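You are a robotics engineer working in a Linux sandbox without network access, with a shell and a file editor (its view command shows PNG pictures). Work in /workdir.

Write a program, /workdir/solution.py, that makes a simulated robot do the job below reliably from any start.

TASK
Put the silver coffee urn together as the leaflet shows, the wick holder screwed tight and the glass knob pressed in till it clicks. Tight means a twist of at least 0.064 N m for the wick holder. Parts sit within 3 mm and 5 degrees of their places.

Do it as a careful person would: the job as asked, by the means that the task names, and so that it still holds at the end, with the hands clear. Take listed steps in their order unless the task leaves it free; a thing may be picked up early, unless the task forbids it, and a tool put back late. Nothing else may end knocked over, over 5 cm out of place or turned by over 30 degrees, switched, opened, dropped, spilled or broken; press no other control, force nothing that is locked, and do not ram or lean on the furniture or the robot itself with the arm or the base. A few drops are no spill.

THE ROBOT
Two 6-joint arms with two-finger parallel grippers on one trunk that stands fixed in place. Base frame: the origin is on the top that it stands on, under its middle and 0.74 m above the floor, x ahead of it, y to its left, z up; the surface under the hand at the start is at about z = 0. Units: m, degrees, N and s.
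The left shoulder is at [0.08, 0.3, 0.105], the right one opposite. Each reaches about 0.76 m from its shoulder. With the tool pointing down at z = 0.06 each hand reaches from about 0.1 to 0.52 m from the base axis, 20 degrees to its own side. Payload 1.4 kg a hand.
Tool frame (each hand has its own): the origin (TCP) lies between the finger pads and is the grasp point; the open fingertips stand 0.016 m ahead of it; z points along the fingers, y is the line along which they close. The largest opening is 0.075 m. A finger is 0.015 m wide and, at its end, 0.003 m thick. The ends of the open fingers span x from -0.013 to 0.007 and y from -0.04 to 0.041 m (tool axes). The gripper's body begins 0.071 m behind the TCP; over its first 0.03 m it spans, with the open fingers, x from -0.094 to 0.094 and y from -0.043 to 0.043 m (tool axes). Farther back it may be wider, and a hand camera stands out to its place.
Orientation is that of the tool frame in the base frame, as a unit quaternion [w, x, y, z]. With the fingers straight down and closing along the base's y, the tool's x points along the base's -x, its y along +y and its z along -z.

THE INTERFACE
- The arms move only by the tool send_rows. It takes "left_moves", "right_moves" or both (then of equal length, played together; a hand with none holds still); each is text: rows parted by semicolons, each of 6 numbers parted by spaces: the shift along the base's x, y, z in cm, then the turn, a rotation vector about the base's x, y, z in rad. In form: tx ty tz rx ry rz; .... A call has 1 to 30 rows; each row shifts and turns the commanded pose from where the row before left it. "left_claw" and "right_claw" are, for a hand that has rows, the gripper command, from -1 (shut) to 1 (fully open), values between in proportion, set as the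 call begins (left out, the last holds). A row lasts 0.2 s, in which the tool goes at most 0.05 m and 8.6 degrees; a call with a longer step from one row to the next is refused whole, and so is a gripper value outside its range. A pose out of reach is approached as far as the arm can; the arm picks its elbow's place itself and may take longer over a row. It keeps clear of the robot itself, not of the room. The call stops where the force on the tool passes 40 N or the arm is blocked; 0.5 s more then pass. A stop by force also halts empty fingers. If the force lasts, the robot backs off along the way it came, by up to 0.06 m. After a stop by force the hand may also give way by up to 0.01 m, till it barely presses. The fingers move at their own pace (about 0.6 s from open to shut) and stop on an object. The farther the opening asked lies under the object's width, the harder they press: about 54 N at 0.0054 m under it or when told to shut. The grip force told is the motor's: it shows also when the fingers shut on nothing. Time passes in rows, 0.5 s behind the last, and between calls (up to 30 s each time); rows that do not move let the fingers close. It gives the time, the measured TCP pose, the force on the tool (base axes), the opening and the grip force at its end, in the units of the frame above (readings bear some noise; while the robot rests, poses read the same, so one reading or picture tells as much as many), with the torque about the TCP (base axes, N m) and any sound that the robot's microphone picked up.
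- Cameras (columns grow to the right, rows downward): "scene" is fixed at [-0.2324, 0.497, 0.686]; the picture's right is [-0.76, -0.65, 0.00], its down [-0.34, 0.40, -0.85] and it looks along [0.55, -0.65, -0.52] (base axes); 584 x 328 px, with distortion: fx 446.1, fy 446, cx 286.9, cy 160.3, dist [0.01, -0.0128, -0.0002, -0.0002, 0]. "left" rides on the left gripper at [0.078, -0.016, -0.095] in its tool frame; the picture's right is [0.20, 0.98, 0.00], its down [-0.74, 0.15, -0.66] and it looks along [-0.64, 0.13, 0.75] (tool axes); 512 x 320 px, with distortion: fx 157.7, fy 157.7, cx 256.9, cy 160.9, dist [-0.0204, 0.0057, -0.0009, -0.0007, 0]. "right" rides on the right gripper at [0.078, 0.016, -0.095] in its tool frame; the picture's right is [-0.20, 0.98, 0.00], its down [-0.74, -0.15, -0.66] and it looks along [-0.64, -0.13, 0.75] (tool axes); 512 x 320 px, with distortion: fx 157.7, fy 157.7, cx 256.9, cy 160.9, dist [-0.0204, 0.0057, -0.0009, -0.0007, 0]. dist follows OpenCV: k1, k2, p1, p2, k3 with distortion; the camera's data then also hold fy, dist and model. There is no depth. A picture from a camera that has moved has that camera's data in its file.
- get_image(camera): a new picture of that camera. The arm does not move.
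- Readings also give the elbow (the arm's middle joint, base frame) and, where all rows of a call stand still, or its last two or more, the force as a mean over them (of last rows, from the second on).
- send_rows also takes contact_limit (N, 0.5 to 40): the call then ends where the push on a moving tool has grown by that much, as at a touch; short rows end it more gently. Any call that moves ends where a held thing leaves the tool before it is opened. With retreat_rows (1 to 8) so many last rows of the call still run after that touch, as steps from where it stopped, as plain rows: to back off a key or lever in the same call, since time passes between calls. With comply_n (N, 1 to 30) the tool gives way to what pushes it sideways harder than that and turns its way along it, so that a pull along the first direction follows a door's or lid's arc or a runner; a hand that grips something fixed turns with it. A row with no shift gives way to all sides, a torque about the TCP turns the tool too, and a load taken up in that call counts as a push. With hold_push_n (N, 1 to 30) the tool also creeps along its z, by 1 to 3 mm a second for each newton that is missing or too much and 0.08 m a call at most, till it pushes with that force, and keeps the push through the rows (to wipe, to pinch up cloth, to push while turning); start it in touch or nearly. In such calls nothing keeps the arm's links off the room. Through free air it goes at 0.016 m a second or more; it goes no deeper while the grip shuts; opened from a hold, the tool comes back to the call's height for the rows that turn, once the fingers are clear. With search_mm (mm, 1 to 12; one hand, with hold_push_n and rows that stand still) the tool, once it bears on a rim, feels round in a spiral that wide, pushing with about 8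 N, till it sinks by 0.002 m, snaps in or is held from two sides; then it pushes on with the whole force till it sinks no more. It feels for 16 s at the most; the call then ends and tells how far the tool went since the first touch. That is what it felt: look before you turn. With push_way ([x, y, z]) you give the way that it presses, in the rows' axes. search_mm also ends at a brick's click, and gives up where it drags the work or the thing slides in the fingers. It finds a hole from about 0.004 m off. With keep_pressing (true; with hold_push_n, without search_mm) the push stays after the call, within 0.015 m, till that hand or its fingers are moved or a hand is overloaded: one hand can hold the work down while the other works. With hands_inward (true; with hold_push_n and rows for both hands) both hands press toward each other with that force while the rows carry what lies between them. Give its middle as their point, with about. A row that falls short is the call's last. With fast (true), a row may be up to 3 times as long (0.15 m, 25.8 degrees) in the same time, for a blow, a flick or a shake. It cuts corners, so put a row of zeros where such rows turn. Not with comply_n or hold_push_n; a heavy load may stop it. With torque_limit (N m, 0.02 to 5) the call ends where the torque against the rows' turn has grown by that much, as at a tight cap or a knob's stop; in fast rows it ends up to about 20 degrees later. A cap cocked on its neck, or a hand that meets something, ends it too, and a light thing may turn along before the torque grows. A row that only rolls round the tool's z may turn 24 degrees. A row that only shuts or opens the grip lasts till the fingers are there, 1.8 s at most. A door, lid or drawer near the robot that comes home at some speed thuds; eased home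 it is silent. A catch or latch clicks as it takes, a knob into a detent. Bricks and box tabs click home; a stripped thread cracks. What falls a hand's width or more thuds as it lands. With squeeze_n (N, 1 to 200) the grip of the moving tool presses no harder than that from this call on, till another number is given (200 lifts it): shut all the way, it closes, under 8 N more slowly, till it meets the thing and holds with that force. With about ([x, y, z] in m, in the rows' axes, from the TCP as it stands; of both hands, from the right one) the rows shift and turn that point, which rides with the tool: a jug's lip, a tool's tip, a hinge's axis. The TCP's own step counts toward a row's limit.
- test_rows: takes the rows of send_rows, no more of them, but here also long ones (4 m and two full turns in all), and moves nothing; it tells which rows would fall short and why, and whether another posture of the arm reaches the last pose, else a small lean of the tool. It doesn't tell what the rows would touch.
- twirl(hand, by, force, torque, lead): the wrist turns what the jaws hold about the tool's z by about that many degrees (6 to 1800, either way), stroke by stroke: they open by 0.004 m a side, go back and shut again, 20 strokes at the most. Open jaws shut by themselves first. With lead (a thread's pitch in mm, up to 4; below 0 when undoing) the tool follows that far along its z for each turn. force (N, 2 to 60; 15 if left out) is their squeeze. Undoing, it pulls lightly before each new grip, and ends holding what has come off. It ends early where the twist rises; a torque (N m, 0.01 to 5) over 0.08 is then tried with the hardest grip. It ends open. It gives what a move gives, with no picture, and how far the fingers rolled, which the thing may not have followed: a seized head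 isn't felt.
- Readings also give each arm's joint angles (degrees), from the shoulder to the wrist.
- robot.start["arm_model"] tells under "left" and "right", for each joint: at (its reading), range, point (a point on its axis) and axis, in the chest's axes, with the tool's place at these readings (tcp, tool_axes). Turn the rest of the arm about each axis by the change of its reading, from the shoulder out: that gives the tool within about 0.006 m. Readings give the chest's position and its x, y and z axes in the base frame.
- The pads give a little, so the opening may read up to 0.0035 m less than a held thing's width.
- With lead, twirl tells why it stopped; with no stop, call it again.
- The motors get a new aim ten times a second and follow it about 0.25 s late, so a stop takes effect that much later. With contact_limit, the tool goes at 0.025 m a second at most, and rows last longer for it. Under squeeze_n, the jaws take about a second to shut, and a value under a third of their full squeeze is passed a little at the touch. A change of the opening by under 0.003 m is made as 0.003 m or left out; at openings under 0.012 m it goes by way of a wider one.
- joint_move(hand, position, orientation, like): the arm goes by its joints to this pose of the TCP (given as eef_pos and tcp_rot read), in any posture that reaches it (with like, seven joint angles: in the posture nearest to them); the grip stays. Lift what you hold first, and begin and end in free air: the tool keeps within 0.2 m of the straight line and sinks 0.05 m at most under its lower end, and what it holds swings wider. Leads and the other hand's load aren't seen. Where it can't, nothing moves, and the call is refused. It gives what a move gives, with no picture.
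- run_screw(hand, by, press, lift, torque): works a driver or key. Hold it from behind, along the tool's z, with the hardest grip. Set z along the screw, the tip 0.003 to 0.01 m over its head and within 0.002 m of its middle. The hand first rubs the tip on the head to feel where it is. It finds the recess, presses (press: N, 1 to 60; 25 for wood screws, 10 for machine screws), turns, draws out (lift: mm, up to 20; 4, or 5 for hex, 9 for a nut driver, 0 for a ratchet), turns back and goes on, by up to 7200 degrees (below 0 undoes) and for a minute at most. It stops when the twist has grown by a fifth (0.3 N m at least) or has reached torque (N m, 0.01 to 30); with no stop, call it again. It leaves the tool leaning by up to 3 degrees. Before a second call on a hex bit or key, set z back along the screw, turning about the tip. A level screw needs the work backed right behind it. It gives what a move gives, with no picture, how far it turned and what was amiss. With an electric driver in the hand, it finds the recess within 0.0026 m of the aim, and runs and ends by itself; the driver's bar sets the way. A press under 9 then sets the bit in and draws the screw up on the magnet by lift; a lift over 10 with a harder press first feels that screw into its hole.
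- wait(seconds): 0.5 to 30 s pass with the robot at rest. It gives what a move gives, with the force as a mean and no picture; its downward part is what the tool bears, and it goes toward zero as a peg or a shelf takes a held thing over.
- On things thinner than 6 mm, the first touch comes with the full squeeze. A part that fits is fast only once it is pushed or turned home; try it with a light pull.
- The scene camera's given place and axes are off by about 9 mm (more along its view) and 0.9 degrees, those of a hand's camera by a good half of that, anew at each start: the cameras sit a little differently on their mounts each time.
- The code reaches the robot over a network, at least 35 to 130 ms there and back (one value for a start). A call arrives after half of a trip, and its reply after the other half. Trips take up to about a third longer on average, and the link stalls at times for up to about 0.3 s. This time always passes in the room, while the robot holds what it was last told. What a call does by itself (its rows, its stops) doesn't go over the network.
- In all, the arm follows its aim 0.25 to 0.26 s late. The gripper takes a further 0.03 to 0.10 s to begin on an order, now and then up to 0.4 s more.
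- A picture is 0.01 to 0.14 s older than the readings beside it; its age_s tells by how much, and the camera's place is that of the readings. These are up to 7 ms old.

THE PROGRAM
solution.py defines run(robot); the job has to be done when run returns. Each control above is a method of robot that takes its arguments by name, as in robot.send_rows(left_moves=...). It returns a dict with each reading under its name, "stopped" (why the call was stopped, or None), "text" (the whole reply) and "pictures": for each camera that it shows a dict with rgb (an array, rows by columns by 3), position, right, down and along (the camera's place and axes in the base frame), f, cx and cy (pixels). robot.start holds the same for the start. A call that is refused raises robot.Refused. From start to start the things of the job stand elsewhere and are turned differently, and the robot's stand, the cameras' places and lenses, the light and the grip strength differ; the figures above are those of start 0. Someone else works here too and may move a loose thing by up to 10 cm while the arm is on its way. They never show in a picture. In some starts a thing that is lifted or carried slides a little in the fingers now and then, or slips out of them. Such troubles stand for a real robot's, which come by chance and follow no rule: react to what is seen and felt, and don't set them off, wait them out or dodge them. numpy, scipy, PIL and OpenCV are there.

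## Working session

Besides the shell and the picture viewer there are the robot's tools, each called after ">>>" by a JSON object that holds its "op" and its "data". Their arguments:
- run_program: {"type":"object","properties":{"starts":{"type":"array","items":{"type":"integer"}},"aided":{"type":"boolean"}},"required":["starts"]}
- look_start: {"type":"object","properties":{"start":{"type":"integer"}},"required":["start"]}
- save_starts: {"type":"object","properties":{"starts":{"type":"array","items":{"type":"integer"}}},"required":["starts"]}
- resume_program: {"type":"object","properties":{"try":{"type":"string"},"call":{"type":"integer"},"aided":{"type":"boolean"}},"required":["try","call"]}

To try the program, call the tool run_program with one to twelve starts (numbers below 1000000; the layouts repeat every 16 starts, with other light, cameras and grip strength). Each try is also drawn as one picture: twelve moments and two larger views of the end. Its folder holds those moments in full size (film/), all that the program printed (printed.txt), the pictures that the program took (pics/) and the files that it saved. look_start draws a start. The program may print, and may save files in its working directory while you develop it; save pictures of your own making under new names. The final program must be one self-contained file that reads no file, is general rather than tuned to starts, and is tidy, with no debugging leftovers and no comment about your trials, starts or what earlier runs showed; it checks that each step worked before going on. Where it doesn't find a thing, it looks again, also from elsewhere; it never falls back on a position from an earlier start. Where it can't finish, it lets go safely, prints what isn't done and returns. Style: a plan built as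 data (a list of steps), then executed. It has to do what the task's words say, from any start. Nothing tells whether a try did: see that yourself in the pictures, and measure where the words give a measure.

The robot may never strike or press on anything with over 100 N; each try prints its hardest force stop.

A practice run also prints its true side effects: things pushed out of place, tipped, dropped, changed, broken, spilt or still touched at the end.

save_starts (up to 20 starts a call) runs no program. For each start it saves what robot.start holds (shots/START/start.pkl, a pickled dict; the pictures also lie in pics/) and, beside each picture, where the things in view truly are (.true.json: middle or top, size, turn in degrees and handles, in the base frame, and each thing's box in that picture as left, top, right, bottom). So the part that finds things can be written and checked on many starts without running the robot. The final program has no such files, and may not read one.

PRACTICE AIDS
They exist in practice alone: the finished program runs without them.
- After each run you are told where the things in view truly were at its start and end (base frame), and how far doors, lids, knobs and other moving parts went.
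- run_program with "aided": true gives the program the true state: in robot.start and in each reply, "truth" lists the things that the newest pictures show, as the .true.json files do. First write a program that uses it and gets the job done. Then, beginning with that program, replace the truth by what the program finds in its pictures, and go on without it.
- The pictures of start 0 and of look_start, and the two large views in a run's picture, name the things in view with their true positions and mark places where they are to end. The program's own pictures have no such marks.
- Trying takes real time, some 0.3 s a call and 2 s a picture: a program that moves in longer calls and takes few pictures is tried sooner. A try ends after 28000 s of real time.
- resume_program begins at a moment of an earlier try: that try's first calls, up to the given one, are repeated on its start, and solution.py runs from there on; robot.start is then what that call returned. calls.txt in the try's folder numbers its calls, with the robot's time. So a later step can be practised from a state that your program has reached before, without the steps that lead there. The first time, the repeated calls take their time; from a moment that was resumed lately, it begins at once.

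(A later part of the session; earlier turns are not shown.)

```bash
cd /workdir/dev && cat shapes.py fit.py scan.py glass.py
```

```text
from grip import *  #DEV

# -------------------------------------------------------------- part shapes
# Half sections (radius, height, and how well the corner shows as a line), in mm, anticlockwise.
SECTIONS = {
    "plinth": [[(0, 0, 0), (60.6, 0, 0), (61.3, 5.1, 1), (59.2, 8, 0), (43.3, 8, 0), (43.3, 11.8, 1), (41.4, 14, 1), (25.1, 14, 1),
                (23.1, 11.8, 1), (23, 8, 0), (0, 8, 0)]],
    "burner": [[(0, 0, 0), (22.4, 0, 0), (22.3, 16.6, 0.5), (20.2, 18.7, 0), (5, 20.7, 0), (4.7, 30, 0.5), (0, 30, 0)]],
    "wick holder": [[(0, 0, 0), (13, 0, 0), (13.1, 10, 1), (4.5, 13, 0), (4.5, 16, 0), (3.8, 16, 0), (3.8, 20.7, 0), (0, 21, 0)]],
    "stand": [[(44.2, 0, 0), (49.4, 0, 0), (49, 5.3, 1), (43.8, 5.5, 1)],
              [(30.3, 49, 0), (35.4, 49.3, 0), (36, 62, 1), (32, 62, 0.5), (30.5, 59.5, 1)]],
    "pot": [[(0, 0, 0), (29.8, 0, 0), (30, 5, 0), (35.7, 5, 0), (41.4, 22, 0), (42, 77, 0), (43.5, 78.3, 0), (42.9, 80, 0),
             (42.9, 86.7, 1), (39.7, 86.6, 1), (39.8, 18, 0), (30, 12, 0), (18.8, 3, 1), (0, 3, 0)]],
    "stem": [[(0, 0, 0), (17.3, 0.7, 0), (18, 3, 1), (2.6, 11, 0), (2.6, 37.5, 0), (8.4, 37.8, 0), (9, 40, 1), (2.6, 40, 0),
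              (2.6, 87, 0), (1.1, 90, 0), (0, 90, 0)]],
    "basket": [[(3, 0, 0), (29.7, 0, 0), (30, 32, 1), (28.1, 32, 1), (28, 2, 0), (6.4, 2, 0), (6.5, 32, 1), (3.1, 32, 1)]],
    "spreader": [[(3, 0, 0), (30.8, 0, 0), (31.1, 3, 1), (6.5, 3, 0), (6.5, 13, 1), (3, 13, 1)]],
    "lid": [[(0, 0, 0), (38.7, 0, 0), (39, 4, 0), (43, 4.2, 0), (43.5, 6.8, 1), (13.2, 22.2, 0), (13.4, 32.8, 1), (9.9, 32.8, 1),
             (9.5, 24, 0), (0, 24, 0)]],
    "knob": [[(0, 0, 0), (8.2, 0, 0), (8.2, 7, 0), (13.3, 7, 0), (13.3, 20, 0), (8.2, 27, 0), (0, 27, 0)]],
}
# Legs, handles and tap: thickness (radius), bearings about the axis, and middle line (radius, height).
TUBES = {
    "stand": [(2.8, (45, 135, 225, 315), [(38, 52), (40.5, 46), (44.5, 38), (44, 28), (43, 18), (45, 11), (46.5, 5)])],
    "pot": [(3.3, (90, 270), [(44.5, 71), (51, 76), (55, 79), (63, 76), (66, 68), (65, 57.5), (61, 50), (54, 42), (45, 36)]),
            (3.0, (0,), [(44, 23.5), (62, 23), (70, 20), (73, 14)]),
            (2.2, (0,), [(56.5, 28), (56.5, 42.5)])],
}
FOLD = {"stand": 90, "pot": 360}


def along_line(corners, spacing):
    """Evenly spaced points on a polyline, and its direction there."""
    run = np.r_[0, np.cumsum(np.linalg.norm(np.diff(corners, axis=0), axis=1))]
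    marks = np.linspace(0, run[-1], int(run[-1] / spacing) + 2)
    points = np.column_stack([np.interp(marks, run, column) for column in np.transpose(corners)])
    way = np.gradient(points, axis=0)
    return points, way / np.linalg.norm(way, axis=1, keepdims=True)


class Shape:
    """A solid of revolution about z, with the tubes that stand out from it."""

    def __init__(self, name):
        loops = [np.array(loop, float) * (0.001, 0.001, 1) for loop in SECTIONS[name]]
        self.corner, self.marked = np.vstack(loops)[:, :2], np.vstack(loops)[:, 2]
        self.side = np.vstack([np.roll(loop, -1, 0) - loop for loop in loops])[:, :2]
        self.length = np.linalg.norm(self.side, axis=1)
        self.normal = self.side[:, ::-1] * (1, -1) / self.length[:, None]
        before = np.concatenate([np.roll(block, 1) for block in np.split(np.arange(len(self.side)), np.cumsum([len(l) for l in loops])[:-1])])
        self.normal_before = self.normal[before]
        self.convex = np.sum(self.normal_before * self.side, 1) < 0
        self.real = self.corner[:, 0] + np.abs(self.side[:, 0]) > 0
        self.radius, self.height = self.corner.max(0)
        self.middle, self.glass = np.array([0, 0, self.height / 2]), name == "knob"

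        tubes = [np.zeros((0, 7))]
        for thickness, bearings, line in TUBES.get(name, ()):
            for bearing in bearings:
                points, way = along_line(np.insert(np.array(line) / 1000, 1, 0, axis=1) @ rot("z", -bearing), 0.003)
                tubes.append(np.column_stack([points, way, np.full(len(points), thickness / 1000)]))
        self.tube, self.tube_way, self.tube_radius = np.split(np.vstack(tubes), (3, 6), axis=1)

        solid = np.zeros((800, 400), np.uint8)
        cv2.fillPoly(solid, [np.int32(16 * (loop[:, :2] / 0.0005 + (0, 300))) for loop in loops], 1, shift=4)
        self.field = 0.0005 * (ndimage.distance_transform_edt(1 - solid) - ndimage.distance_transform_edt(solid))
        flat = np.vstack([along_line(loop[:, :2], 0.012)[0] for loop in loops] + [self.corner[self.convex]])
        self.skin = np.vstack([[r * rot("z", angle)[0] + z * UP for angle in np.linspace(0, 360, int(r / 0.002) + 1, endpoint=False)]
                               for r, z in flat] + [self.tube[::2]])
        self.skin_radius = np.r_[np.zeros(len(self.skin) - len(self.tube[::2])), self.tube_radius[::2, 0]]

    def distance(self, points):
        """From points in the shape's frame to its surface; below zero inside."""
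        cell = np.array([points[:, 2] / 0.0005 + 300, np.hypot(points[:, 0], points[:, 1]) / 0.0005])
        gap = ndimage.map_coordinates(self.field, cell, order=1, mode="nearest")
        near = np.flatnonzero(gap < 0.06)
        if len(self.tube) and len(near):
            gap[near] = np.minimum(gap[near], np.min(cdist(points[near], self.tube[::2]) - self.tube_radius[::2, 0], 1))
        return gap

    def resting_tilts(self):
        """The tilts at which the solid can lie on a flat top."""
        hull = ConvexHull(np.vstack([self.corner, self.corner * (-1, 1)]))
        lengths = np.linalg.norm(np.diff(hull.points[hull.simplices], axis=1)[:, 0], axis=1)
        return sorted({round(np.degrees(np.arccos(-face[1]))) for face in hull.equations[lengths > 0.0075]})

    def laid(self, axes, spot):
        """The pose, with these axes, in which the solid has its middle over a spot and just touches it."""
        middle = axes @ self.middle
        return frame(axes, spot - (middle[0], middle[1], np.min(self.skin @ axes[2] - self.skin_radius)))

    def blocks(self, points, eye):
        """Which of the lines from points to an eye (both in the shape's frame) pass through the solid."""
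        ray = (eye - points)[:, None, :]
        corner, side, (nr, nz) = self.corner[self.real], self.side[self.real], self.normal[self.real].T
        p = points[:, None, :]
        level, climb = nr * corner[:, 0] + nz * (corner[:, 1] - p[..., 2]), nz * ray[..., 2]
        a = nr**2 * np.sum(ray[..., :2]**2, -1) - climb**2
        b = nr**2 * np.sum(ray[..., :2] * p[..., :2], -1) + level * climb
        c = nr**2 * np.sum(p[..., :2]**2, -1) - level**2
        root = np.sqrt(np.maximum(b * b - a * c, 0))
        t = (-b + np.stack([root, -root])) / np.where(np.abs(a) < 1e-14, 1e-14, a)
        hit = p + t[..., None] * ray
        dr, dz = np.hypot(hit[..., 0], hit[..., 1]) - corner[:, 0], hit[..., 2] - corner[:, 1]
        along = (dr * side[:, 0] + dz * side[:, 1]) / np.sum(side**2, 1)
        return np.any((t > 0) & (t < 1) & (along >= 0) & (along <= 1) & (np.abs(dr * nr + dz * nz) < 1e-5), (0, 2))

    def edges(self, eye, spacing):
        """Points, tangents and weights of the outline and of the marked corners that an eye sees."""
        range_, bearing = np.hypot(eye[0], eye[1]), np.arctan2(eye[1], eye[0])
        rings = np.flatnonzero((self.corner[:, 0] > 0.002) & (self.convex | (self.marked > 0)))
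        counts = np.maximum(2 * np.pi * self.corner[rings, 0] / spacing, 8).astype(int)
        ring = np.repeat(rings, counts)
        turn = np.concatenate([(np.arange(n) + 0.5) * 2 * np.pi / n for n in counts])
        sight = np.column_stack([range_ * np.cos(turn), np.full(len(turn), eye[2])]) - self.corner[ring]
        front, front_before = np.sum(sight * self.normal[ring], 1) > 0, np.sum(sight * self.normal_before[ring], 1) > 0
        weight = np.where(front != front_before, 1.0 * self.convex[ring], self.marked[ring] * front)
        lift = self.normal[ring] + self.normal_before[ring]

        nr, nz = self.normal.T
        grazing = (nr * self.corner[:, 0] - nz * (eye[2] - self.corner[:, 1])) / np.where(np.abs(nr * range_) < 1e-9, 1e-9, nr * range_)
        walls = np.flatnonzero((np.abs(grazing) < 0.97) & (nr > 0.01) & self.real)
        counts = np.rint(self.length[walls] / spacing).astype(int)
        wall = np.tile(np.repeat(walls, counts), 2)
        share = np.tile(np.concatenate([np.zeros(0)] + [(np.arange(n) + 0.5) / n for n in counts]), 2)
        wall_turn = np.arccos(grazing[wall]) * np.repeat([1, -1], len(wall) // 2)

        turn = bearing + np.r_[turn, wall_turn]
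        out = np.column_stack([np.cos(turn), np.sin(turn)])

        def spun(flat):
            return np.column_stack([out * flat[:, :1], flat[:, 1]])
        points = spun(np.vstack([self.corner[ring], self.corner[wall] + share[:, None] * self.side[wall]]))
        tangents = spun(np.vstack([0 * lift, self.side[wall] / self.length[wall, None]]))
        tangents[:len(ring), :2] = out[:len(ring), ::-1] * (-1, 1)
        weight = np.r_[weight, np.ones(len(wall))]
        keep = np.flatnonzero(weight > 0)
        keep = keep[~self.blocks((points + 0.0003 * spun(np.vstack([lift, self.normal[wall]])))[keep], eye)]
        return points[keep], tangents[keep], weight[keep]

    def tube_edges(self, eye):
        """Points and tangents of the tubes' outlines."""
        aside = np.cross(self.tube_way, eye - self.tube)
        aside *= self.tube_radius / np.linalg.norm(aside, axis=1, keepdims=True)
        points, tangents = np.vstack([self.tube + aside, self.tube - aside]), np.vstack([self.tube_way] * 2)
        keep = ~self.blocks(points, eye)
        return points[keep], tangents[keep]


SHAPES = {name: Shape(name) for name in SECTIONS}
MASS = {"burner": 0.06, "wick holder": 0.01, "stand": 0.13, "pot": 0.32, "stem": 0.03, "basket": 0.05, "spreader": 0.02, "lid": 0.085, "knob": 0.02}
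from shapes import *  #DEV

# ------------------------------------------------------------- pose fitting
def prepare(view):
    """Adds the gripper's mask and the colour gradients, in units of what counts as a clear edge."""
    view.hidden = gripper_mask(view)
    smooth = cv2.GaussianBlur(view.rgb.astype(np.float32), (0, 0), 0.6)
    dx, dy = cv2.Scharr(smooth, -1, 1, 0) / 32, cv2.Scharr(smooth, -1, 0, 1) / 32
    tensor = np.dstack([(dx * dx).sum(2), (dx * dy).sum(2), (dy * dy).sum(2)])
    grain = np.percentile(tensor[..., 0] + tensor[..., 2], 30)
    view.tensor = tensor / np.float32(9 * grain + 25)
    return view


def edge_strength(view, pixels, normals):
    """How strongly the colour changes across, rather than along, a line through the pixels."""
    xx, xy, yy = np.moveaxis(cv2.remap(view.tensor, pixels.astype(np.float32), None, cv2.INTER_CUBIC), -1, 0)
    nx, ny = normals[..., 0], normals[..., 1]
    across = xx * nx * nx + 2 * xy * nx * ny + yy * ny * ny
    return np.sqrt(np.maximum(across - 3 * (xx + yy - across), 0))


def outline(shape, pose, view, eye, screens=()):
    """Edge points of a shape that a camera at eye can see; screens are other solids in the base frame."""
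    local = apply(inverse(pose), eye[:3, 3])
    points, tangents, weight = shape.edges(local, 2.5 * np.linalg.norm(local - shape.middle) / view.focal[0])
    ahead = apply(inverse(eye) @ pose, points)
    keep = view.sees(view.pixels(ahead), 3) & (ahead[:, 2] > 0.02)
    for other, place in screens:
        to_other = inverse(place) @ view.pose
        sight, centre = unit(ahead.mean(0)) if keep.any() else UP, apply(inverse(to_other), other.middle)
        if keep.any() and np.linalg.norm(np.cross(sight, centre)) < 2 * (other.radius + other.height + shape.radius):
            keep[keep] = ~other.blocks(apply(to_other, ahead[keep]), to_other[:3, 3])
    return points[keep], tangents[keep], weight[keep]


def in_sight(shape, pose, view, eye, screens):
    """Whether the most of a shape's outline is clear of other solids."""
    return len(outline(shape, pose, view, eye, screens)[0]) > 0.6 * len(outline(shape, pose, view, eye)[0]) + 4


def drawn(view, to_camera, points, tangents):
    """Pixels of edge points, and the edge's normals in the picture."""
    ahead = apply(to_camera, points)
    pixels = view.pixels(ahead)
    run = view.pixels(ahead + 1e-5 * tangents @ to_camera[:3, :3].T) - pixels
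    return pixels, run[:, ::-1] * (1, -1) / (np.linalg.norm(run, axis=1, keepdims=True) + 1e-12)


def match_edges(view, to_camera, points, tangents, reach):
    """For each model point: the edge's normal in the picture, the way (px) to the best edge near it, and its merit."""
    pixels, normals = drawn(view, to_camera, points, tangents)
    steps = np.arange(-np.ceil(5 * reach) - 1, np.ceil(5 * reach) + 2) / 2
    probes = pixels[:, None] + steps[:, None] * normals[:, None]
    strength = edge_strength(view, probes, normals[:, None]) * view.sees(probes, 0)
    left, mid, right = strength[:, :-2], strength[:, 1:-1], strength[:, 2:]
    way = steps[1:-1] + 0.25 * (left - right) / np.minimum(left - 2 * mid + right, -1e-6)
    merit = np.where((mid > left) & (mid >= right), mid**2 / (1 + mid**2) * np.exp(-0.5 * np.minimum((way / reach)**2, 50)), 0)
    rows, best = np.arange(len(points)), merit.argmax(1)
    return normals, np.clip(way[rows, best], steps[0], steps[-1]), merit[rows, best]


class Fit:
    """A shape's pose, drawn to the edges in some views and held back by a prior. Edges don't tell how glass is turned."""

    def __init__(self, shape, pose, views, spread, screens=(), held=False, reaches=(2.5, 1.8, 1.2, 0.9, 0.7, 0.7)):
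        eyes = [view.arm.mount if held else view.pose for view in views]
        firmness = np.diag((spread * np.repeat([1, 0.001 if shape.glass else 1], 3))**-2.0)
        self.pose, drift = pose, np.zeros(6)
        for k, reach in enumerate(reaches):
            if k % 3 == 0:
                outlines = [outline(shape, self.pose, view, eye, screens) for view, eye in zip(views, eyes)]
            centre = apply(self.pose, shape.middle)
            self.info, pull = firmness.copy(), -firmness @ drift
            self.merits, self.sizes = np.zeros(len(views)), np.zeros(len(views))
            for i, (view, eye, (points, tangents, weight)) in enumerate(zip(views, eyes, outlines)):
                if len(points) < 6:
                    continue
                normals, way, merit = match_edges(view, inverse(eye) @ self.pose, points, tangents, reach)
                placed = apply(self.pose, points)
                ahead = apply(inverse(eye), placed)
                slope = np.column_stack([normals, -np.sum(normals * ahead[:, :2], 1) / ahead[:, 2]]) * view.focal[0] / ahead[:, 2:]
                slope = slope @ eye[:3, :3].T
                slope = np.hstack([slope, np.cross(placed - centre, slope)])
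                trust = weight * merit / (reach + 0.3)**2
                self.info += slope.T @ (slope * trust[:, None])
                pull += slope.T @ (trust * way)
                self.merits[i], self.sizes[i] = weight @ merit, weight.sum()
            step = np.linalg.solve(self.info, pull)
            drift += step
            self.pose = frame(from_rotvec(step[3:]), centre + step[:3]) @ frame(None, -centre) @ self.pose
        self.score = self.merits.sum() / (self.sizes.sum() + 10)


def fit_turn(shape, pose, views, angles):
    """The pose turned about its axis, by one of the angles, so that its tubes lie on edges."""
    def score(angle):
        found, seen = 0.0, 10.0
        for view in views:
            to_camera = inverse(view.pose) @ pose @ frame(rot("z", angle))
            points, tangents = shape.tube_edges(inverse(to_camera)[:3, 3])
            if len(points):
                pixels, normals = drawn(view, to_camera, points, tangents)
                strength, shown = edge_strength(view, pixels[None], normals[None])[0], view.sees(pixels)
                found, seen = found + shown @ (strength**2 / (1 + strength**2)), seen + shown.sum()
        return found / seen
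    best = max(angles, key=score)
    return pose @ frame(rot("z", max(best + np.arange(-2, 2.1, 0.5), key=score)))
from fit import *  #DEV

# ------------------------------------------------------------ finding parts
BOARD = 0.008
DIRECTIONS, BRASS, COOL = 8, 8, 9
TINTS = {"burner": (BRASS, 0.012, 0.012), "wick holder": (BRASS, 0.006, 0.009), "knob": (COOL, 0.014, 0.007)}
TILE, GRID = 0.075, 0.0025


def clue_maps(view):
    """Undistorted maps of the lines in each direction, of brass and of cool colour."""
    if not hasattr(view, "clues"):
        grid = np.dstack(np.meshgrid(np.arange(view.size[0]), np.arange(view.size[1])))
        pixels = view.pixels(np.dstack([(grid - view.middle) / view.focal, np.ones(grid.shape[:2])])).astype(np.float32)
        usable = np.float32(view.sees(pixels))
        maps = []
        for angle in np.arange(DIRECTIONS) * np.pi / DIRECTIONS:
            strength = edge_strength(view, pixels, np.float32([np.cos(angle), np.sin(angle)]))
            line = usable * strength**2 / (1 + strength**2)
            maps.append(cv2.GaussianBlur(line, (0, 0), 0.8) - 0.9 * cv2.GaussianBlur(line, (0, 0), 4))
        red, green, blue = np.moveaxis(cv2.remap(cv2.GaussianBlur(view.rgb.astype(np.float32), (0, 0), 1), pixels, None, cv2.INTER_LINEAR), -1, 0)
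        total = red + green + blue + 30
        maps += [np.clip(((green - blue) / total - 0.1) / 0.06, 0, 1), np.clip(((blue - red) / total + 0.1) / 0.07, 0, 1)]
        view.clues, view.usable = np.float16(np.array(maps) * usable), usable
    return view.clues, view.usable


def gather(view, points, layers, shifts):
    """The clues under the points, and whether they are in sight, for each shift of them all."""
    clues, usable = clue_maps(view)
    lens = np.array([[view.focal[0], 0, view.middle[0] + 0.5], [0, view.focal[1], view.middle[1] + 0.5], [0, 0, 1]]) @ view.pose[:3, :3].T
    u, v, w = np.float32(lens @ (points - view.pose[:3, 3]).T)[:, None, :] + np.float32(lens @ shifts.T)[:, :, None]
    w = 1 / np.maximum(w, 0.01)
    index = np.clip(v * w, 0, view.size[1] - 1).astype(np.int32) * view.size[0] + np.clip(u * w, 0, view.size[0] - 1).astype(np.int32)
    return clues.take(index + layers * usable.size).astype(np.float32), usable.take(index)


def tint_score(name, pose, views, shifts=np.zeros((1, 3))):
    """How far the part's colour is found inside it, and not around it."""
    if name not in TINTS:
        return np.ones(len(shifts))
    layer, height, radius = TINTS[name]
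    circle = np.array([rot("z", angle)[0] for angle in range(0, 360, 45)])
    inside = apply(pose, radius * circle + height * UP)
    around = apply(pose, height * UP) + (SHAPES[name].radius + 0.009) * circle
    found, seen = np.sum([gather(view, np.vstack([inside, around]), layer, shifts) for view in views], 0).reshape(2, -1, 2, 8).sum(3)
    return np.maximum((found / (seen + 2)) @ (1, -1), 0)


def best_views(views, point, count, limit=0.42):
    """The views that see a point from nearest by and most from above."""
    def cost(view):
        sight = view.pose[:3, 3] - point
        halo = view.project(point + 0.025 * np.vstack([np.eye(3)[:2], -np.eye(3)[:2], 0 * UP]))
        return np.linalg.norm(sight) * (1.4 - 0.4 * unit(sight)[2]) / max(view.sees(halo).mean(), 0.01)**0.7
    return [view for price, _, view in sorted((cost(v), k, v) for k, v in enumerate(views))[:count] if price < limit]


def scan(name, rest, tiles):
    """Likely poses of a part, best first: the pose rest, shifted over tiles given as (middle, views)."""
    shape, found = SHAPES[name], []
    steps = np.arange(-TILE / 2, TILE / 2, GRID)
    shifts = np.array([[x, y, 0] for x in steps for y in steps])
    for middle, views in tiles:
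        pose = frame(None, (*middle, 0)) @ rest
        tint = tint_score(name, pose, views, shifts)
        if tint.max() < 0.25:
            continue
        total, count = np.zeros(len(shifts)), np.full(len(shifts), 40.0)
        for view in views:
            points, tangents, _ = shape.edges(apply(inverse(pose), view.pose[:3, 3]), shape.radius / 8)
            every = max(1, len(points) // 50)
            points, tangents = apply(pose, points[::every]), tangents[::every] @ pose[:3, :3].T
            run = view.project(points + 1e-4 * tangents) - view.project(points)
            layers = np.rint(np.arctan2(-run[:, 0], run[:, 1]) / np.pi * DIRECTIONS).astype(np.int32) % DIRECTIONS
            clues, seen = gather(view, points, layers, shifts)
            total, count = total + clues.sum(1), count + seen.sum(1)
        score = (total / count + 0.1 * (name in TINTS)) * tint
        found.append((score.max(), frame(None, shifts[score.argmax()]) @ pose))
    return sorted(found, key=lambda item: -item[0])


def tiles_over(views, low, high):
    middles = [(x, y) for x in np.arange(low[0] + TILE / 2, high[0] + TILE / 2, TILE) for y in np.arange(low[1] + TILE / 2, high[1] + TILE / 2, TILE)]
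    tiles = [(middle, best_views(views, np.r_[middle, 0.02], 4)) for middle in middles]
    return [tile for tile in tiles if tile[1]]
from scan import *  #DEV

# ----------------------------------------------------------- the glass knob
SPOKES = np.array([rot("z", angle)[:2, 0] for angle in range(0, 360, 5)])
RADII = np.arange(0.004, 0.022, 0.00025)
KNOB_RESTS = [rot("z", bearing) @ rot("y", tilt) for tilt in SHAPES["knob"].resting_tilts() for bearing in range(0, 360, 10 if tilt % 180 else 360)]


class Silhouette:
    """A view of the knob, unrolled about its middle: how well its outline would lie at each spoke and radius."""

    def __init__(self, view, middle):
        sight = middle - view.pose[:3, 3]
        aside = unit(np.cross(sight, view.pose[:3, 1]))
        self.axes, self.distance = np.array([aside, np.cross(unit(sight), aside), unit(sight)]), np.linalg.norm(sight)
        pixels = view.project(middle + RADII[:, None] * (SPOKES @ self.axes[:2])[:, None]).astype(np.float32)
        rgb = cv2.remap(view.rgb.astype(np.float32), pixels, None, cv2.INTER_LINEAR)
        rgb = ndimage.gaussian_filter(rgb, (0.5, 1, 0), mode=("wrap", "nearest", "nearest"))
        hue = rgb / (rgb.sum(2, keepdims=True) + 30)
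        glass, ground = np.median(hue[:, :16], (0, 1)), np.median(hue[:, 52:60], 1)[:, None]
        contrast = np.linalg.norm(glass - ground, axis=2)
        inside = np.clip(np.linalg.norm(hue - ground, axis=2) / np.maximum(contrast, 0.03) / 0.7, 0, 1)
        weight = np.clip(contrast / 0.05, 0, 1) * view.sees(pixels, 0)
        merit = np.cumsum((2 * inside - 1) * weight, 1) / 10
        self.merit = np.maximum(merit - merit.max(1, keepdims=True) + weight, 0)

    def profile(self, points):
        """The radius, along each spoke, of the outline of points given about the middle."""
        x, y, depth = self.axes @ points.T
        radii = np.zeros(len(SPOKES))
        spoke = np.rint(np.arctan2(y, x) / (2 * np.pi) * len(SPOKES)).astype(int) % len(SPOKES)
        np.maximum.at(radii, spoke, np.hypot(x, y) / (1 + depth / self.distance))
        return radii

    def match(self, profile, reach):
        """The best score of a profile that may shift and shrink a little, and that shift."""
        steps = np.arange(-reach, reach + 1e-6, 0.0004)
        changes = np.array(list(product(steps, steps, (-0.0008, -0.0004, 0))))
        index = np.rint(np.interp(profile + changes[:, :2] @ SPOKES.T + changes[:, 2:], RADII, np.arange(len(RADII)))).astype(int)
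        scores = self.merit[np.arange(len(SPOKES)), index].mean(1) - 0.015 * np.sum(changes[:, :2]**2, 1) / reach**2
        return scores.max(), changes[scores.argmax(), :2] @ self.axes[:2]


def fit_knob(middle, views):
    """The knob's pose, how well it fits, and its lead over the best pose of another tilt."""
    shape = SHAPES["knob"]
    section = along_line(shape.corner[1:-1], 0.0007)[0]
    skin = np.vstack([np.insert(np.vstack([section, shape.corner]), 1, 0, axis=1) @ rot("z", angle) for angle in range(0, 360, 4)]) - shape.middle

    def centred(profiles, reach):
        info, pull = 0.01 * np.eye(3), np.zeros(3)
        for silhouette, profile in zip(silhouettes, profiles):
            score, shift = silhouette.match(profile, reach)
            info, pull = info + score * silhouette.axes[:2].T @ silhouette.axes[:2], pull + score * shift
        return middle + np.linalg.solve(info, pull)

    silhouettes = [Silhouette(view, middle) for view in views]
    for reach in (0.004, 0.004, 0.002):
        middle = centred([np.full(len(SPOKES), 0.0142)] * len(views), reach)
        silhouettes = [Silhouette(view, middle) for view in views]
    profiles = [[silhouette.profile(skin @ rest.T) for silhouette in silhouettes] for rest in KNOB_RESTS]
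    scores = np.array([np.mean([s.match(profile, 0.0012)[0] for s, profile in zip(silhouettes, row)]) for row in profiles])
    best = scores.argmax()
    rival = max(score for score, rest in zip(scores, KNOB_RESTS) if abs(rest[2, 2] - KNOB_RESTS[best][2, 2]) > 0.01)
    return frame(KNOB_RESTS[best], centred(profiles[best], 0.0012)) @ frame(None, -shape.middle), scores[best], scores[best] - rival
```

```bash
cd /workdir/dev && cat hand.py scene.py harness.py
```

```text
from glass import *  #DEV

# --------------------------------------------------------------------- arms
WIDEST = 0.075
STIFFNESS = np.array([1.4, 1.4, 1.4, 0.175, 0.175, 0.175])
ROW_GRAIN = np.repeat([0.0001, np.radians(0.01)], 3)
# A fading tremor (degrees) that frees the joints from their friction while it hardly moves the tool.
TREMOR = np.outer(np.r_[np.linspace(0.8, 0.2, 10), 0] * (-1.0)**np.arange(11), (0.6, 1, -1, 1, -1, 1))


class Trouble(Exception):
    """A step did not go as planned."""


class Link:
    """The robot's calls, its last reading and the sounds that it has heard."""

    def __init__(self, robot):
        self.robot, self.reading, self.sounds = robot, robot.start, ""
        self.hands = {name: Hand(self, name) for name in SIDE}

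    def send(self, **order):
        self.reading = self.listen(self.robot.send_rows(**order))
        for hand in self.hands.values():
            hand.update()
        return self.reading

    def picture(self, camera):
        return self.listen(self.robot.get_image(camera=camera))["pictures"][camera]

    def listen(self, reply):
        self.sounds += f" {reply.get('heard', '')}"
        return reply


class Hand:
    """One arm: where it truly is, what it holds, and the moves that it can make."""

    def __init__(self, link, name):
        self.link, self.name, self.model = link, name, ArmModel(name, link.reading)
        self.motors = motor_angles(link.reading, name)
        self.aim, self.command = self.motors.copy(), forward(name, self.motors)
        self.flank, self.trim = np.zeros(6), np.zeros(6)
        self.held, self.hold, self.grip = None, None, None

    def update(self):
        motors = motor_angles(self.link.reading, self.name)
        moved = motors - self.motors
        self.motors, self.flank = motors, np.clip(self.flank + np.where(np.abs(moved) > 0.08, moved / 0.14, 0), -1, 1)

    @property
    def load(self):
        return (MASS[self.held], apply(self.hold, SHAPES[self.held].middle)) if self.held else NO_LOAD

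    @property
    def joints(self):
        return self.motors + self.model.bend(gravity_torques(self.name, self.motors, self.load), self.flank)

    @property
    def tool(self):
        return self.pose_at(self.joints)

    @property
    def width(self):
        return self.link.reading[self.name + "_grip_width"]

    @property
    def lag(self):
        """How far the tool is from its command."""
        return pose_gap(forward(self.name, self.motors), forward(self.name, self.aim))

    @property
    def twist(self):
        return self.link.reading[self.name + "_ft_torque"][2]

    @property
    def holds(self):
        """Whether the opening is that of the grip."""
        span = self.grip.span / 1000
        return max(span - 0.0045, span / 2) < self.width < span + 0.004

    def pose_at(self, joints):
        return self.model.foot @ forward(self.name, joints)

    def room(self, joints):
        """Degrees left to the nearest joint stop."""
        motors = joints - self.model.params[OFFSET]
        return np.min([motors - JOINT_RANGE[:, 0], JOINT_RANGE[:, 1] - motors])

    def solve(self, tool, room=1.0):
        joints = solve_joints(self.name, inverse(self.model.foot) @ tool)
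        return joints if joints is not None and self.room(joints) >= room else None

    def reach(self, tool):
        joints = self.solve(tool, 0)
        if joints is None:
            raise Trouble(f"a pose is out of the {self.name} arm's reach")
        return joints

    def bearing(self, point):
        x, y, _ = np.asarray(point) - arm_base(self.name)
        return np.degrees(np.arctan2(y, x))

    def polar(self, inward, radius, height, turn, pitch, roll=0.0):
        """A tool pose about the arm's base, mirrored for the two sides."""
        sign = -SIDE[self.name]
        place = arm_base(self.name) * (1, 1, 0) + rot("z", sign * inward) @ (radius, 0, height)
        return frame(tool_axes(sign * (inward + turn), pitch) @ rot("z", sign * roll), place)

    def arc(self, start, end, step=0.025):
        """Joint angles from start to end, in steps of one row."""
        poses = [forward(self.name, q) for q in np.linspace(start, end, 5)]
        gaps = np.array([pose_gap(a, b) for a, b in zip(poses, poses[1:])])
        rows = 4 * max(np.linalg.norm(gaps[:, :3], axis=1).max() / step, np.linalg.norm(gaps[:, 3:], axis=1).max() / (4 * step))
        return list(np.linspace(start, end, int(rows) + 2)[1:])

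    def line(self, start, end, step=0.008):
        """Joint angles that take the tool straight from pose to pose, or None."""
        gap = pose_gap(end, start)
        shares = np.linspace(0, 1, int(max(np.linalg.norm(gap[:3]) / step, np.linalg.norm(gap[3:]) / 0.08)) + 2)[1:]
        path = [self.solve(frame(from_rotvec(s * gap[3:]) @ start[:3, :3], start[:3, 3] + s * gap[:3]), 0) for s in shares]
        return None if any(q is None for q in path) else path

    def aim_for(self, joints):
        """The command under which the arm comes to rest at these true joint angles."""
        torques = gravity_torques(self.name, joints, self.load)
        droop = (torques - gravity_torques(self.name, joints, NO_LOAD)) / STIFFNESS
        return joints - self.model.bend(torques, 0) - droop + self.trim

    def rows(self, aims):
        """The rows that lead through these motor angles, and the commanded pose that they end in."""
        command, rows = self.command, []
        for aim in aims:
            step = np.rint(pose_gap(forward(self.name, aim), command) / ROW_GRAIN) * ROW_GRAIN
            command = frame(from_rotvec(step[3:]) @ command[:3, :3], command[:3, 3] + step[:3])
            rows.append(" ".join(f"{value:.7f}" for value in step * np.repeat([100, 1], 3)))
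        return {self.name + "_moves": ";".join(rows)}, command

    def allows(self, start, end):
        """Whether the robot would let the arm go from start to end, so near to its own body."""
        aims = np.vstack([np.linspace(self.aim, self.aim_for(start), 11)[1:], np.linspace(self.aim_for(start), self.aim_for(end), 11)[1:]])
        verdict = self.link.robot.test_rows(**self.rows(aims)[0])["text"]
        return all(int(row) <= 10 for row in re.findall(r"\d+", verdict.split("(")[0]))

    def send(self, aims, width=None, **options):
        """Commands motor angles row by row."""
        rows, command = self.rows(aims)
        if width is not None:
            options[self.name + "_claw"] = 2 * min(width, WIDEST) / WIDEST - 1
        reply = self.link.send(**rows, **options)
        self.aim, self.command = np.array(aims[-1]), command
        note_call(self, rows | options)  #LOG
        if reply["stopped"] or "out of reach" in reply["text"]:
            self.aim, self.command = self.motors.copy(), forward(self.name, self.motors)
            raise Trouble(f"the {self.name} arm has stopped: {reply['stopped'] or 'out of reach'}")

    def follow(self, path, **options):
        if path is None:
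            raise Trouble("a pose is out of the arm's reach")
        aims = [self.aim_for(joints) for joints in path]
        aims = self.arc(self.aim, aims[0], 0.033)[:-1] + aims
        for first in range(0, len(aims), 30):
            self.send(aims[first:first + 30], **options)

    def steer(self, goal, **options):
        self.follow(self.line(self.tool, goal), **options)

    def glide(self, goal):
        """A short, slow move that ends with the joints free of friction; returns what is left to the goal."""
        aim = self.aim_for(self.reach(goal))
        way = self.arc(self.aim, aim, 0.005)[-19:]
        self.send(way[:-1] + list(aim + TREMOR))
        self.flank = np.zeros(6)
        return pose_gap(goal, self.tool)[:3]

    def settle(self, goal, tolerance=0.0005, tries=6):
        """Trims the command until the tool stands at the goal."""
        for attempt in range(tries):
            gap = self.glide(goal)
            if np.linalg.norm(gap * (1, 1, 0.5)) < tolerance or np.linalg.norm(gap) > 0.012:
                break
            self.trim += (0.5 if attempt else 0.9) * (self.reach(goal) - self.joints)
        return gap

    def leaning(self, joints, push):
        """By how much the motors have to be commanded on for the tool to push straight down (N)."""
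        return np.degrees(jacobian(self.name, joints, forward(self.name, joints)[:3, 3])[2]) * -push / STIFFNESS

    def ease(self):
        """Takes the command back to where the tool is."""
        self.send(self.arc(self.aim, self.motors, 0.01))

    def jaws(self, width, **options):
        self.send([self.aim], width, **options)

    def look(self):
        return prepare(View(self.link.picture(self.name), self.model, self.motors, self.flank, self.load, self.width))
from hand import *  #DEV

# ---------------------------------------------------------------- the table
LOOSE = np.array([0.01, 0.01, 0.01, 0.2, 0.2, 0.2])
KNOWN = np.array([0.001, 0.001, 0.0007, 0.012, 0.012, 0.012])
WORK_AREA = np.array([(0.08, -0.75), (0.5, 0.55)])
BY_SIZE = ("pot", "stand", "lid", "basket", "spreader", "burner", "stem", "wick holder", "knob")
CONVINCING, PLAIN = 0.3, 0.42
CLUTTER = 0.06


def first(pair):
    return pair[0]


def middle_of(name, pose):
    return apply(pose, SHAPES[name].middle)


def variants(name, pose):
    """The pose, and the same tipped a little about the part's middle."""
    middle = middle_of(name, pose)
    tips = [rot("z", bearing) @ rot("y", 14) @ rot("z", -bearing) for bearing in range(0, 360, 60) if not SHAPES[name].glass]
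    return [pose] + [frame(tip, middle) @ frame(None, -middle) @ pose for tip in tips]


def fallen_axes(name):
    """The ways in which a part may lie, or lean on something."""
    shape = SHAPES[name]
    size = np.hypot(shape.radius, shape.height / 2)
    return [rot("z", bearing) @ rot("y", tilt) for tilt in {0, 16, 32, 48, *shape.resting_tilts()}
            for bearing in np.linspace(0, 360, int(800 * size * np.sin(np.radians(tilt))) + 1, endpoint=False)]


def hand_body(hand, width):
    """Points on the hand, in the tool's frame, and the radius of the ball round each."""
    levels = np.array([16, 11, 6, 0, -7, -15, -24, -36, -50, -70]) / 1000
    points = [PALM, list(product((-0.094, -0.06, -0.025, 0.012), np.linspace(-0.045, 0.045, 5), [-0.071])),
              list(product(np.linspace(-0.081, -0.008, 6), np.linspace(-1, 1, 9) * (width / 2 + 0.025), [-0.047]))]
    for side in (-1, 1):
        corners = finger_corners(width, side)[::-1].reshape(len(FINGER_SECTIONS), 12)
        rings = np.column_stack([np.interp(levels, corners[:, 2], column) for column in corners.T]).reshape(-1, 4, 3)
        points += [rings.reshape(-1, 3), (rings[:, :2] + rings[:, 2:]).reshape(-1, 3) / 2]
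    points, camera = np.vstack(points), hand.model.mount[:3, 3]
    balls = [(*camera, 0.02), (0.05, camera[1], -0.108, 0.01), (0.025, camera[1], -0.118, 0.012), (-0.044, 0, -0.125, 0.045), (-0.044, 0, -0.17, 0.045)]
    return np.vstack([points, np.array(balls)[:, :3]]), np.r_[np.zeros(len(points)), np.array(balls)[:, 3]]


def arm_body(hand, joints):
    """The middles of balls, of 0.05 m radius, that cover the arm from shoulder to wrist."""
    shoulder, elbow, pitch = links(hand.name, joints)[:3]
    return apply(hand.model.foot, np.vstack([apply(shoulder, np.linspace(0.06, UPPER_ARM, 5)[:, None] * UP),
                                             apply(elbow, np.linspace(FOREARM * UP, FOREARM, 6)),
                                             apply(pitch, [(0, 0, -0.04), (0, 0, -0.08), (0.05, 0, -0.08)])]))


def distance_to_bar(points, start, end):
    way = end - start
    share = np.clip((points - start) @ way / (way @ way), 0, 1)
    return np.linalg.norm(points - start - share[:, None] * way, axis=1)


def leaflet_faces(landmarks):
    """The planes that bound the leaflet: its printed face, its two ends and its top."""
    points = landmarks[(landmarks[:, 2] > 0.11) & (np.abs(landmarks[:, :2]).max(1) < 0.8)]
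    if len(points) < 100:
        return np.array([[0, 0, 0, 1.0]])
    middle, normal, near = np.median(points, 0), np.array([-1.0, 0, 0]), points
    for limit in (0.1, 0.04, 0.02, 0.01):
        near = points[np.abs((points - middle) @ normal) < limit]
        middle = near.mean(0)
        normal = np.linalg.eigh(np.cov(near.T))[1][:, 0]
    along = unit(np.cross(normal, UP))
    ways = [(-np.sign(normal @ middle) * normal, 50, 0.005), (along, 99, 0.04), (-along, 99, 0.04), (UP, 99, 0.03)]
    return np.array([np.r_[way, -np.percentile(near @ way, rank) - margin] for way, rank, margin in ways])


class Scene:
    """Where the parts and the obstacles are believed to be."""

    def __init__(self, landmarks=np.zeros((0, 3))):
        self.poses, self.table, self.leaflet = {}, 0.0, leaflet_faces(landmarks)
        self.refuted = {name: [] for name in SHAPES}
        self.open_ground = ConvexHull([arm_base(hand)[:2] + (x, 0) for hand in SIDE for x in (0, 0.1)])

    def put(self, name, pose):
        """Notes a part's pose, and that the ground from the arms to there is free of clutter."""
        self.poses[name] = pose
        rim = middle_of(name, pose)[:2] + SHAPES[name].radius * SPOKES[::9]
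        self.open_ground = ConvexHull(np.vstack([self.open_ground.points[self.open_ground.vertices], rim]))

    def without(self, name):
        rest = copy.copy(self)
        rest.poses = {other: pose for other, pose in self.poses.items() if other != name}
        return rest

    def screens(self, name):
        return [(SHAPES[other], pose) for other, pose in self.poses.items() if other != name]

    def clearance(self, name, pose):
        """How far a part in that pose would be from the others; below zero where another fills the place."""
        skin, least = apply(pose, SHAPES[name].skin), 0.06
        for shape, other in self.screens(name):
            apart = np.linalg.norm((middle_of(name, pose) - apply(other, shape.middle))[:2])
            if apart < 0.6 * (shape.radius + SHAPES[name].radius):
                return -0.06
            if apart < 0.2:
                least = min(least, shape.distance(apply(inverse(other), skin)).min())
        return least

    def fit(self, name, guesses, views):
        """The best fit from several guesses at a part's pose."""
        shape, screens = SHAPES[name], self.screens(name)
        fits = [Fit(shape, guess, views, LOOSE, screens) for guess in guesses]
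        best = max(fits, key=lambda fit: fit.score - 0.02 * (fit is not fits[0]))
        fit = Fit(shape, best.pose, views, LOOSE, screens)
        fit.views = views
        return fit

    def search(self, name, views, tiles, levels, fallen=False):
        """The best fit of a part anywhere on the tiles, or None."""
        axes = fallen_axes(name) if fallen and not SHAPES[name].glass else [np.eye(3)]
        found = [item for level, turned in product(levels, axes) for item in scan(name, SHAPES[name].laid(turned, level * UP), tiles)]
        fits = []
        for _, pose in sorted(found, key=first, reverse=True):
            middle = middle_of(name, pose)
            nearest = best_views(views, middle, 5, 0.5)
            refuted = any(np.linalg.norm((middle - place)[:2]) < 0.015 for place in self.refuted[name])
            if nearest and not refuted and self.clearance(name, pose) > -0.005:
                fits.append((self.fit(name, [pose], nearest), pose))
            if len(fits) == (15 if fallen else 5):
                break
        if not fits:
            return None
        best, start = max(fits, key=lambda item: item[0].score * min(1.0, 2 * tint_score(name, item[0].pose, item[0].views)[0]))
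        fit = self.fit(name, [best.pose] + variants(name, start)[1:], best.views)
        note("search", name, fallen, [round(f.score, 2) for f, _ in fits], round(fit.score, 2), fit.pose[:3, 3] * 1000, round(slant(fit.pose), 1))  #LOG
        if name in FOLD:
            fit.pose = fit_turn(SHAPES[name], fit.pose, best_views(views, middle_of(name, fit.pose), 10, 0.5), range(0, FOLD[name], 3))
        return fit if fit.score > CONVINCING else None

    def search_round(self, name, views, point, reach, fallen=True):
        """The best fit of a part near a point: upright if that fits plainly, else lying any way."""
        tiles = tiles_over(views, np.maximum(point[:2] - reach, WORK_AREA[0] - 0.05), np.minimum(point[:2] + reach, WORK_AREA[1] + 0.05))
        levels = [self.table, self.table + BOARD]
        fits = [self.search(name, views, tiles, levels)]
        if fallen and not (fits[0] and fits[0].score > 0.5):
            fits.append(self.search(name, views, tiles, levels, True))
        return max(filter(None, fits), key=lambda fit: fit.score, default=None)

    def floor(self, points):
        """The height under each point: a board's, a little less round a part that lies lower, and more where there may be clutter."""
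        edges = self.open_ground.equations
        outside = np.max(points[:, :2] @ edges[:, :2].T + edges[:, 2], 1)
        heights = self.table + BOARD + CLUTTER * np.clip((outside - 0.05) / 0.04, 0, 1)
        for name, pose in self.poses.items():
            if name != "plinth":
                near = np.sum((points[:, :2] - middle_of(name, pose)[:2])**2, 1) < (SHAPES[name].radius + 0.03)**2
                heights[near] = np.minimum(heights[near], max(pose[2, 3] + np.min(SHAPES[name].skin @ pose[2, :3]), self.table - 0.002))
        return heights

    def gaps(self, hand, path, width, carried=None, ignore=()):
        """The least distance, along a path, from the arm and what it carries to each obstacle."""
        body, radius = hand_body(hand, width)
        if carried:
            name, hold = carried
            body, radius = np.vstack([body, apply(hold, SHAPES[name].skin)]), np.r_[radius, SHAPES[name].skin_radius]
        clouds = [apply(hand.pose_at(joints), body) for joints in path]
        base = arm_base(hand.name)
        own = min(np.min(distance_to_bar(cloud, base, links(hand.name, joints)[1][:3, 3]) - radius) for cloud, joints in zip(clouds, path))
        points, radius = np.vstack(clouds), np.tile(radius, len(path))
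        low = points[:, 2] - radius < self.table + CLUTTER + 0.07
        gaps = [own - 0.04, np.min(distance_to_bar(points, base, base * (1, 1, 0)) - radius) - 0.055,
                np.min(np.hypot(points[:, 0], points[:, 1]) - radius) - 0.055,
                np.min(points[low, 2] - radius[low] - self.floor(points[low]), initial=0.06)]
        points = np.vstack([points] + [arm_body(hand, joints) for joints in path])
        radius = np.r_[radius, np.full(len(points) - len(radius), 0.05)]
        gaps.append(np.min(np.max(points @ self.leaflet[:, :3].T + self.leaflet[:, 3], 1) - radius))
        for name, pose in self.poses.items():
            near = np.sum((points - middle_of(name, pose))**2, 1) < (radius + SHAPES[name].radius + SHAPES[name].height / 2 + 0.06)**2
            if name in ignore or not near.any():
                gaps.append(0.06)
            else:
                gaps.append(np.min(SHAPES[name].distance(apply(inverse(pose), points[near])) - radius[near]))
        return np.minimum(gaps, 0.06)
from job import *  #DEV
import pickle, os, sys, time, traceback
np.set_printoptions(precision=1, suppress=True, linewidth=200, legacy='1.25')
LOG = open('log.txt', 'w'); os.makedirs('ov', exist_ok=True)
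TRUE = {'plinth':'urn plinth','burner':'spirit burner','wick holder':'wick holder','stand':'urn stand','pot':'urn pot','stem':'pump stem','basket':'coffee basket','spreader':'spreader plate','lid':'urn lid','knob':'glass knob'}
class Spy:
    def __init__(s, robot, calls=0):
        s.robot, s.start, s.Refused, s.calls = robot, robot.start, robot.Refused, calls; s.truth = {}; s.time = 0; s.see(robot.start)
    def see(s, r):
        s.time = r.get('time_s', s.time)
        for t in r.get('truth', None) or []: s.truth[t['name']] = dict(t, call=s.calls)
        return r
    def __getattr__(s, k):
        f = getattr(s.robot, k)
        def call(**kw):
            r = f(**kw); s.calls += 1; return s.see(r)
        return call
SPY = None; FITS = []
def note(*a): print(f'[{SPY.calls} {SPY.time:.0f}s]', ' '.join(' '.join(map(str, a)).split(' ')).replace('   ', ' ').replace('  ', ' '), file=LOG, flush=True)
PLAIN = {'stopped','text','time_s','pictures','truth','chest position','chest axes'}
def note_call(hand, options):
    r = hand.link.reading; n = hand.name
    extra = {k: v for k, v in r.items() if k not in PLAIN and not k.startswith(('left_', 'right_')) and 'allow a turn' not in k}
    extra = {k: v for k, v in extra.items() if not k.startswith(('stopped in', 'stops so far'))}
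    if extra or r['stopped'] or 'leant' in r['text']: note('  !!', r['stopped'], extra, 'LEANT' * ('leant' in r['text']))
    print(SPY.calls, n, 'rows', options[n + '_moves'].count(';') + 1, {k: v for k, v in options.items() if 'moves' not in k}, 'tcp', hand.tool[:3, 3] * 1000, 'lag', hand.lag[:3] * 1000, 'F', r[n + '_force'], 'T', r[n + '_ft_torque'], 'w', r[n + '_grip_width'], r[n + '_grasp_force'], file=CALLS, flush=True)
    with open('calls.pkl', 'ab') as f: pickle.dump(dict(call=SPY.calls, hand=n, aim=hand.aim, motors=hand.motors, wrench=np.r_[r[n + '_force'], r[n + '_ft_torque']], stopped=r['stopped'], held=hand.held), f)
CALLS = open('moves.txt', 'w')
def note_gap(hand, goal):
    r = hand.link.reading; n = hand.name
    note('   gap', pose_gap(hand.tool, goal)[:3] * 1000, 'lag', hand.lag[:3] * 1000, 'F', r[n + '_force'], 'T', r[n + '_ft_torque'], 'w', r[n + '_grip_width'])
def peek(*names):
    if SPY.truth: SPY.get_image(camera='scene'); note('      ', *[truth_of(n) for n in names])
def weigh(hand):
    hand.glide(hand.tool); q = hand.joints
    unit_ = (gravity_torques(hand.name, q, (1, hand.load[1])) - gravity_torques(hand.name, q, NO_LOAD)) / STIFFNESS
    lag = hand.motors - hand.aim
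    return round(float(unit_ @ lag / (unit_ @ unit_)), 3), np.round(lag, 2).tolist(), np.round(unit_, 1).tolist()
def truth_of(name):
    t = SPY.truth.get(TRUE[name])
    return '' if not t else f"true@{t['call']} {np.array(t['centre']) * 1000} yaw {t['yaw']} tilt {t['tilt']}"
def overlay(v, shape, pose, eye, text, size=256):
    c = apply(inverse(eye) @ pose, shape.middle); p = v.pixels(c); h = max(30, 1.3 * np.hypot(shape.radius, shape.height / 2) * v.focal[0] / max(c[2], .03)); s = size / (2 * h)
    A = np.array([[-s, 0, size / 2 + s * p[0]], [0, -s, size / 2 + s * p[1]]])
    im = cv2.warpAffine((255 * (v.rgb / 255.)**.8).astype(np.uint8), A, (size, size), flags=cv2.INTER_CUBIC)
    P, T, w = outline(shape, pose, v, eye)
    if len(P):
        m = match_edges(v, inverse(eye) @ pose, P, T, 0.8)[2]
        for q, mm in zip(v.pixels(apply(inverse(eye) @ pose, P)) @ A[:, :2].T + A[:, 2], m): cv2.circle(im, tuple(np.int32(q * 8)), 6, (int(255 * (1 - mm)), int(255 * min(1, mm * 1.5)), 0), -1, cv2.LINE_AA, 3)
    cv2.putText(im, text, (3, 12), 0, 0.42, (255, 255, 0), 1, cv2.LINE_AA)
    return im
def slim(v): return {k: x for k, x in vars(v).items() if k not in ('tensor', 'clues', 'usable', 'hidden', 'arm')} | dict(hand=v.arm.name)
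def note_fit(job, tag, name, fit, views, before):
    held = tag == 'held'; g = pose_gap(fit.pose, before)
    note(tag, name, 'score %.2f' % fit.score, (fit.merits / (fit.sizes + 10) * 100).round(), 'at', fit.pose[:3, 3] * 1000, 'tilt %.1f' % slant(fit.pose), 'moved', g[:3] * 1000, np.degrees(g[3:]), '' if held else truth_of(name))
    k = len(FITS); FITS.append(k)
    for i, v in enumerate(views):
        cv2.imwrite(f'ov/{SPY.calls:04d}_{k:03d}_{i}.jpg', overlay(v, SHAPES[name], fit.pose, v.arm.mount if held else v.pose, f'{SPY.calls} {tag} {name} {fit.score:.2f}')[..., ::-1])
    with open('fits.pkl', 'ab') as f: pickle.dump(dict(call=SPY.calls, tag=tag, name=name, pose=fit.pose, before=before, views=[slim(v) for v in views], poses=dict(job.scene.poses), truth=dict(SPY.truth), table=job.scene.table,
        held={h.name: (h.held, h.hold) for h in job.hands}), f)
def note_survey(job, views):
    for n, p in job.scene.poses.items(): note(' ', n, middle_of(n, p) * 1000, 'tilt %.1f' % slant(p), truth_of(n))
    pickle.dump(dict(views=[slim(v) for v in views], arms={h.name: vars(h.model) for h in job.hands}, poses=job.scene.poses, table=job.scene.table, truth=dict(SPY.truth)), open('survey.pkl', 'wb'))
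def note_seat(job, name, base, gap, tilt):
    if np.linalg.norm(gap) < 0.03: note('SEAT', name, gap * 1000, 'tilt %.1f' % tilt, truth_of(name), '|', truth_of(base))
def checkpoint(job, tag, **extra):
    state = dict(calls=SPY.calls, extra=extra, scene=vars(job.scene), job={k: v for k, v in vars(job).items() if k not in ('link', 'scene', 'hands')},
                 hands={h.name: ({k: v for k, v in vars(h).items() if k not in ('link', 'model')}, vars(h.model)) for h in job.hands}, truth=SPY.truth)
    pickle.dump(state, open(f'ck_{SPY.calls}.pkl', 'wb')); note('CHECKPOINT', tag)
def begin(robot, path=None):
    global SPY
    SPY = Spy(robot)
    if not path: return Job(SPY), {}
    state = pickle.load(open(path, 'rb')); SPY.calls = state['calls']; SPY.truth = state['truth']
    job = Job.__new__(Job); job.link = Link.__new__(Link); job.link.robot, job.link.reading = SPY, robot.start; job.link.hands = {}; job.link.sounds = ''
    job.scene = Scene(); vars(job.scene).update(state['scene']); vars(job).update(state['job'])
    for n, (h, m) in state['hands'].items():
        hand = job.link.hands[n] = Hand.__new__(Hand); vars(hand).update(h); hand.link = job.link; hand.model = ArmModel.__new__(ArmModel); vars(hand.model).update(m)
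    job.hands = list(job.link.hands.values())
    return job, state['extra']
```

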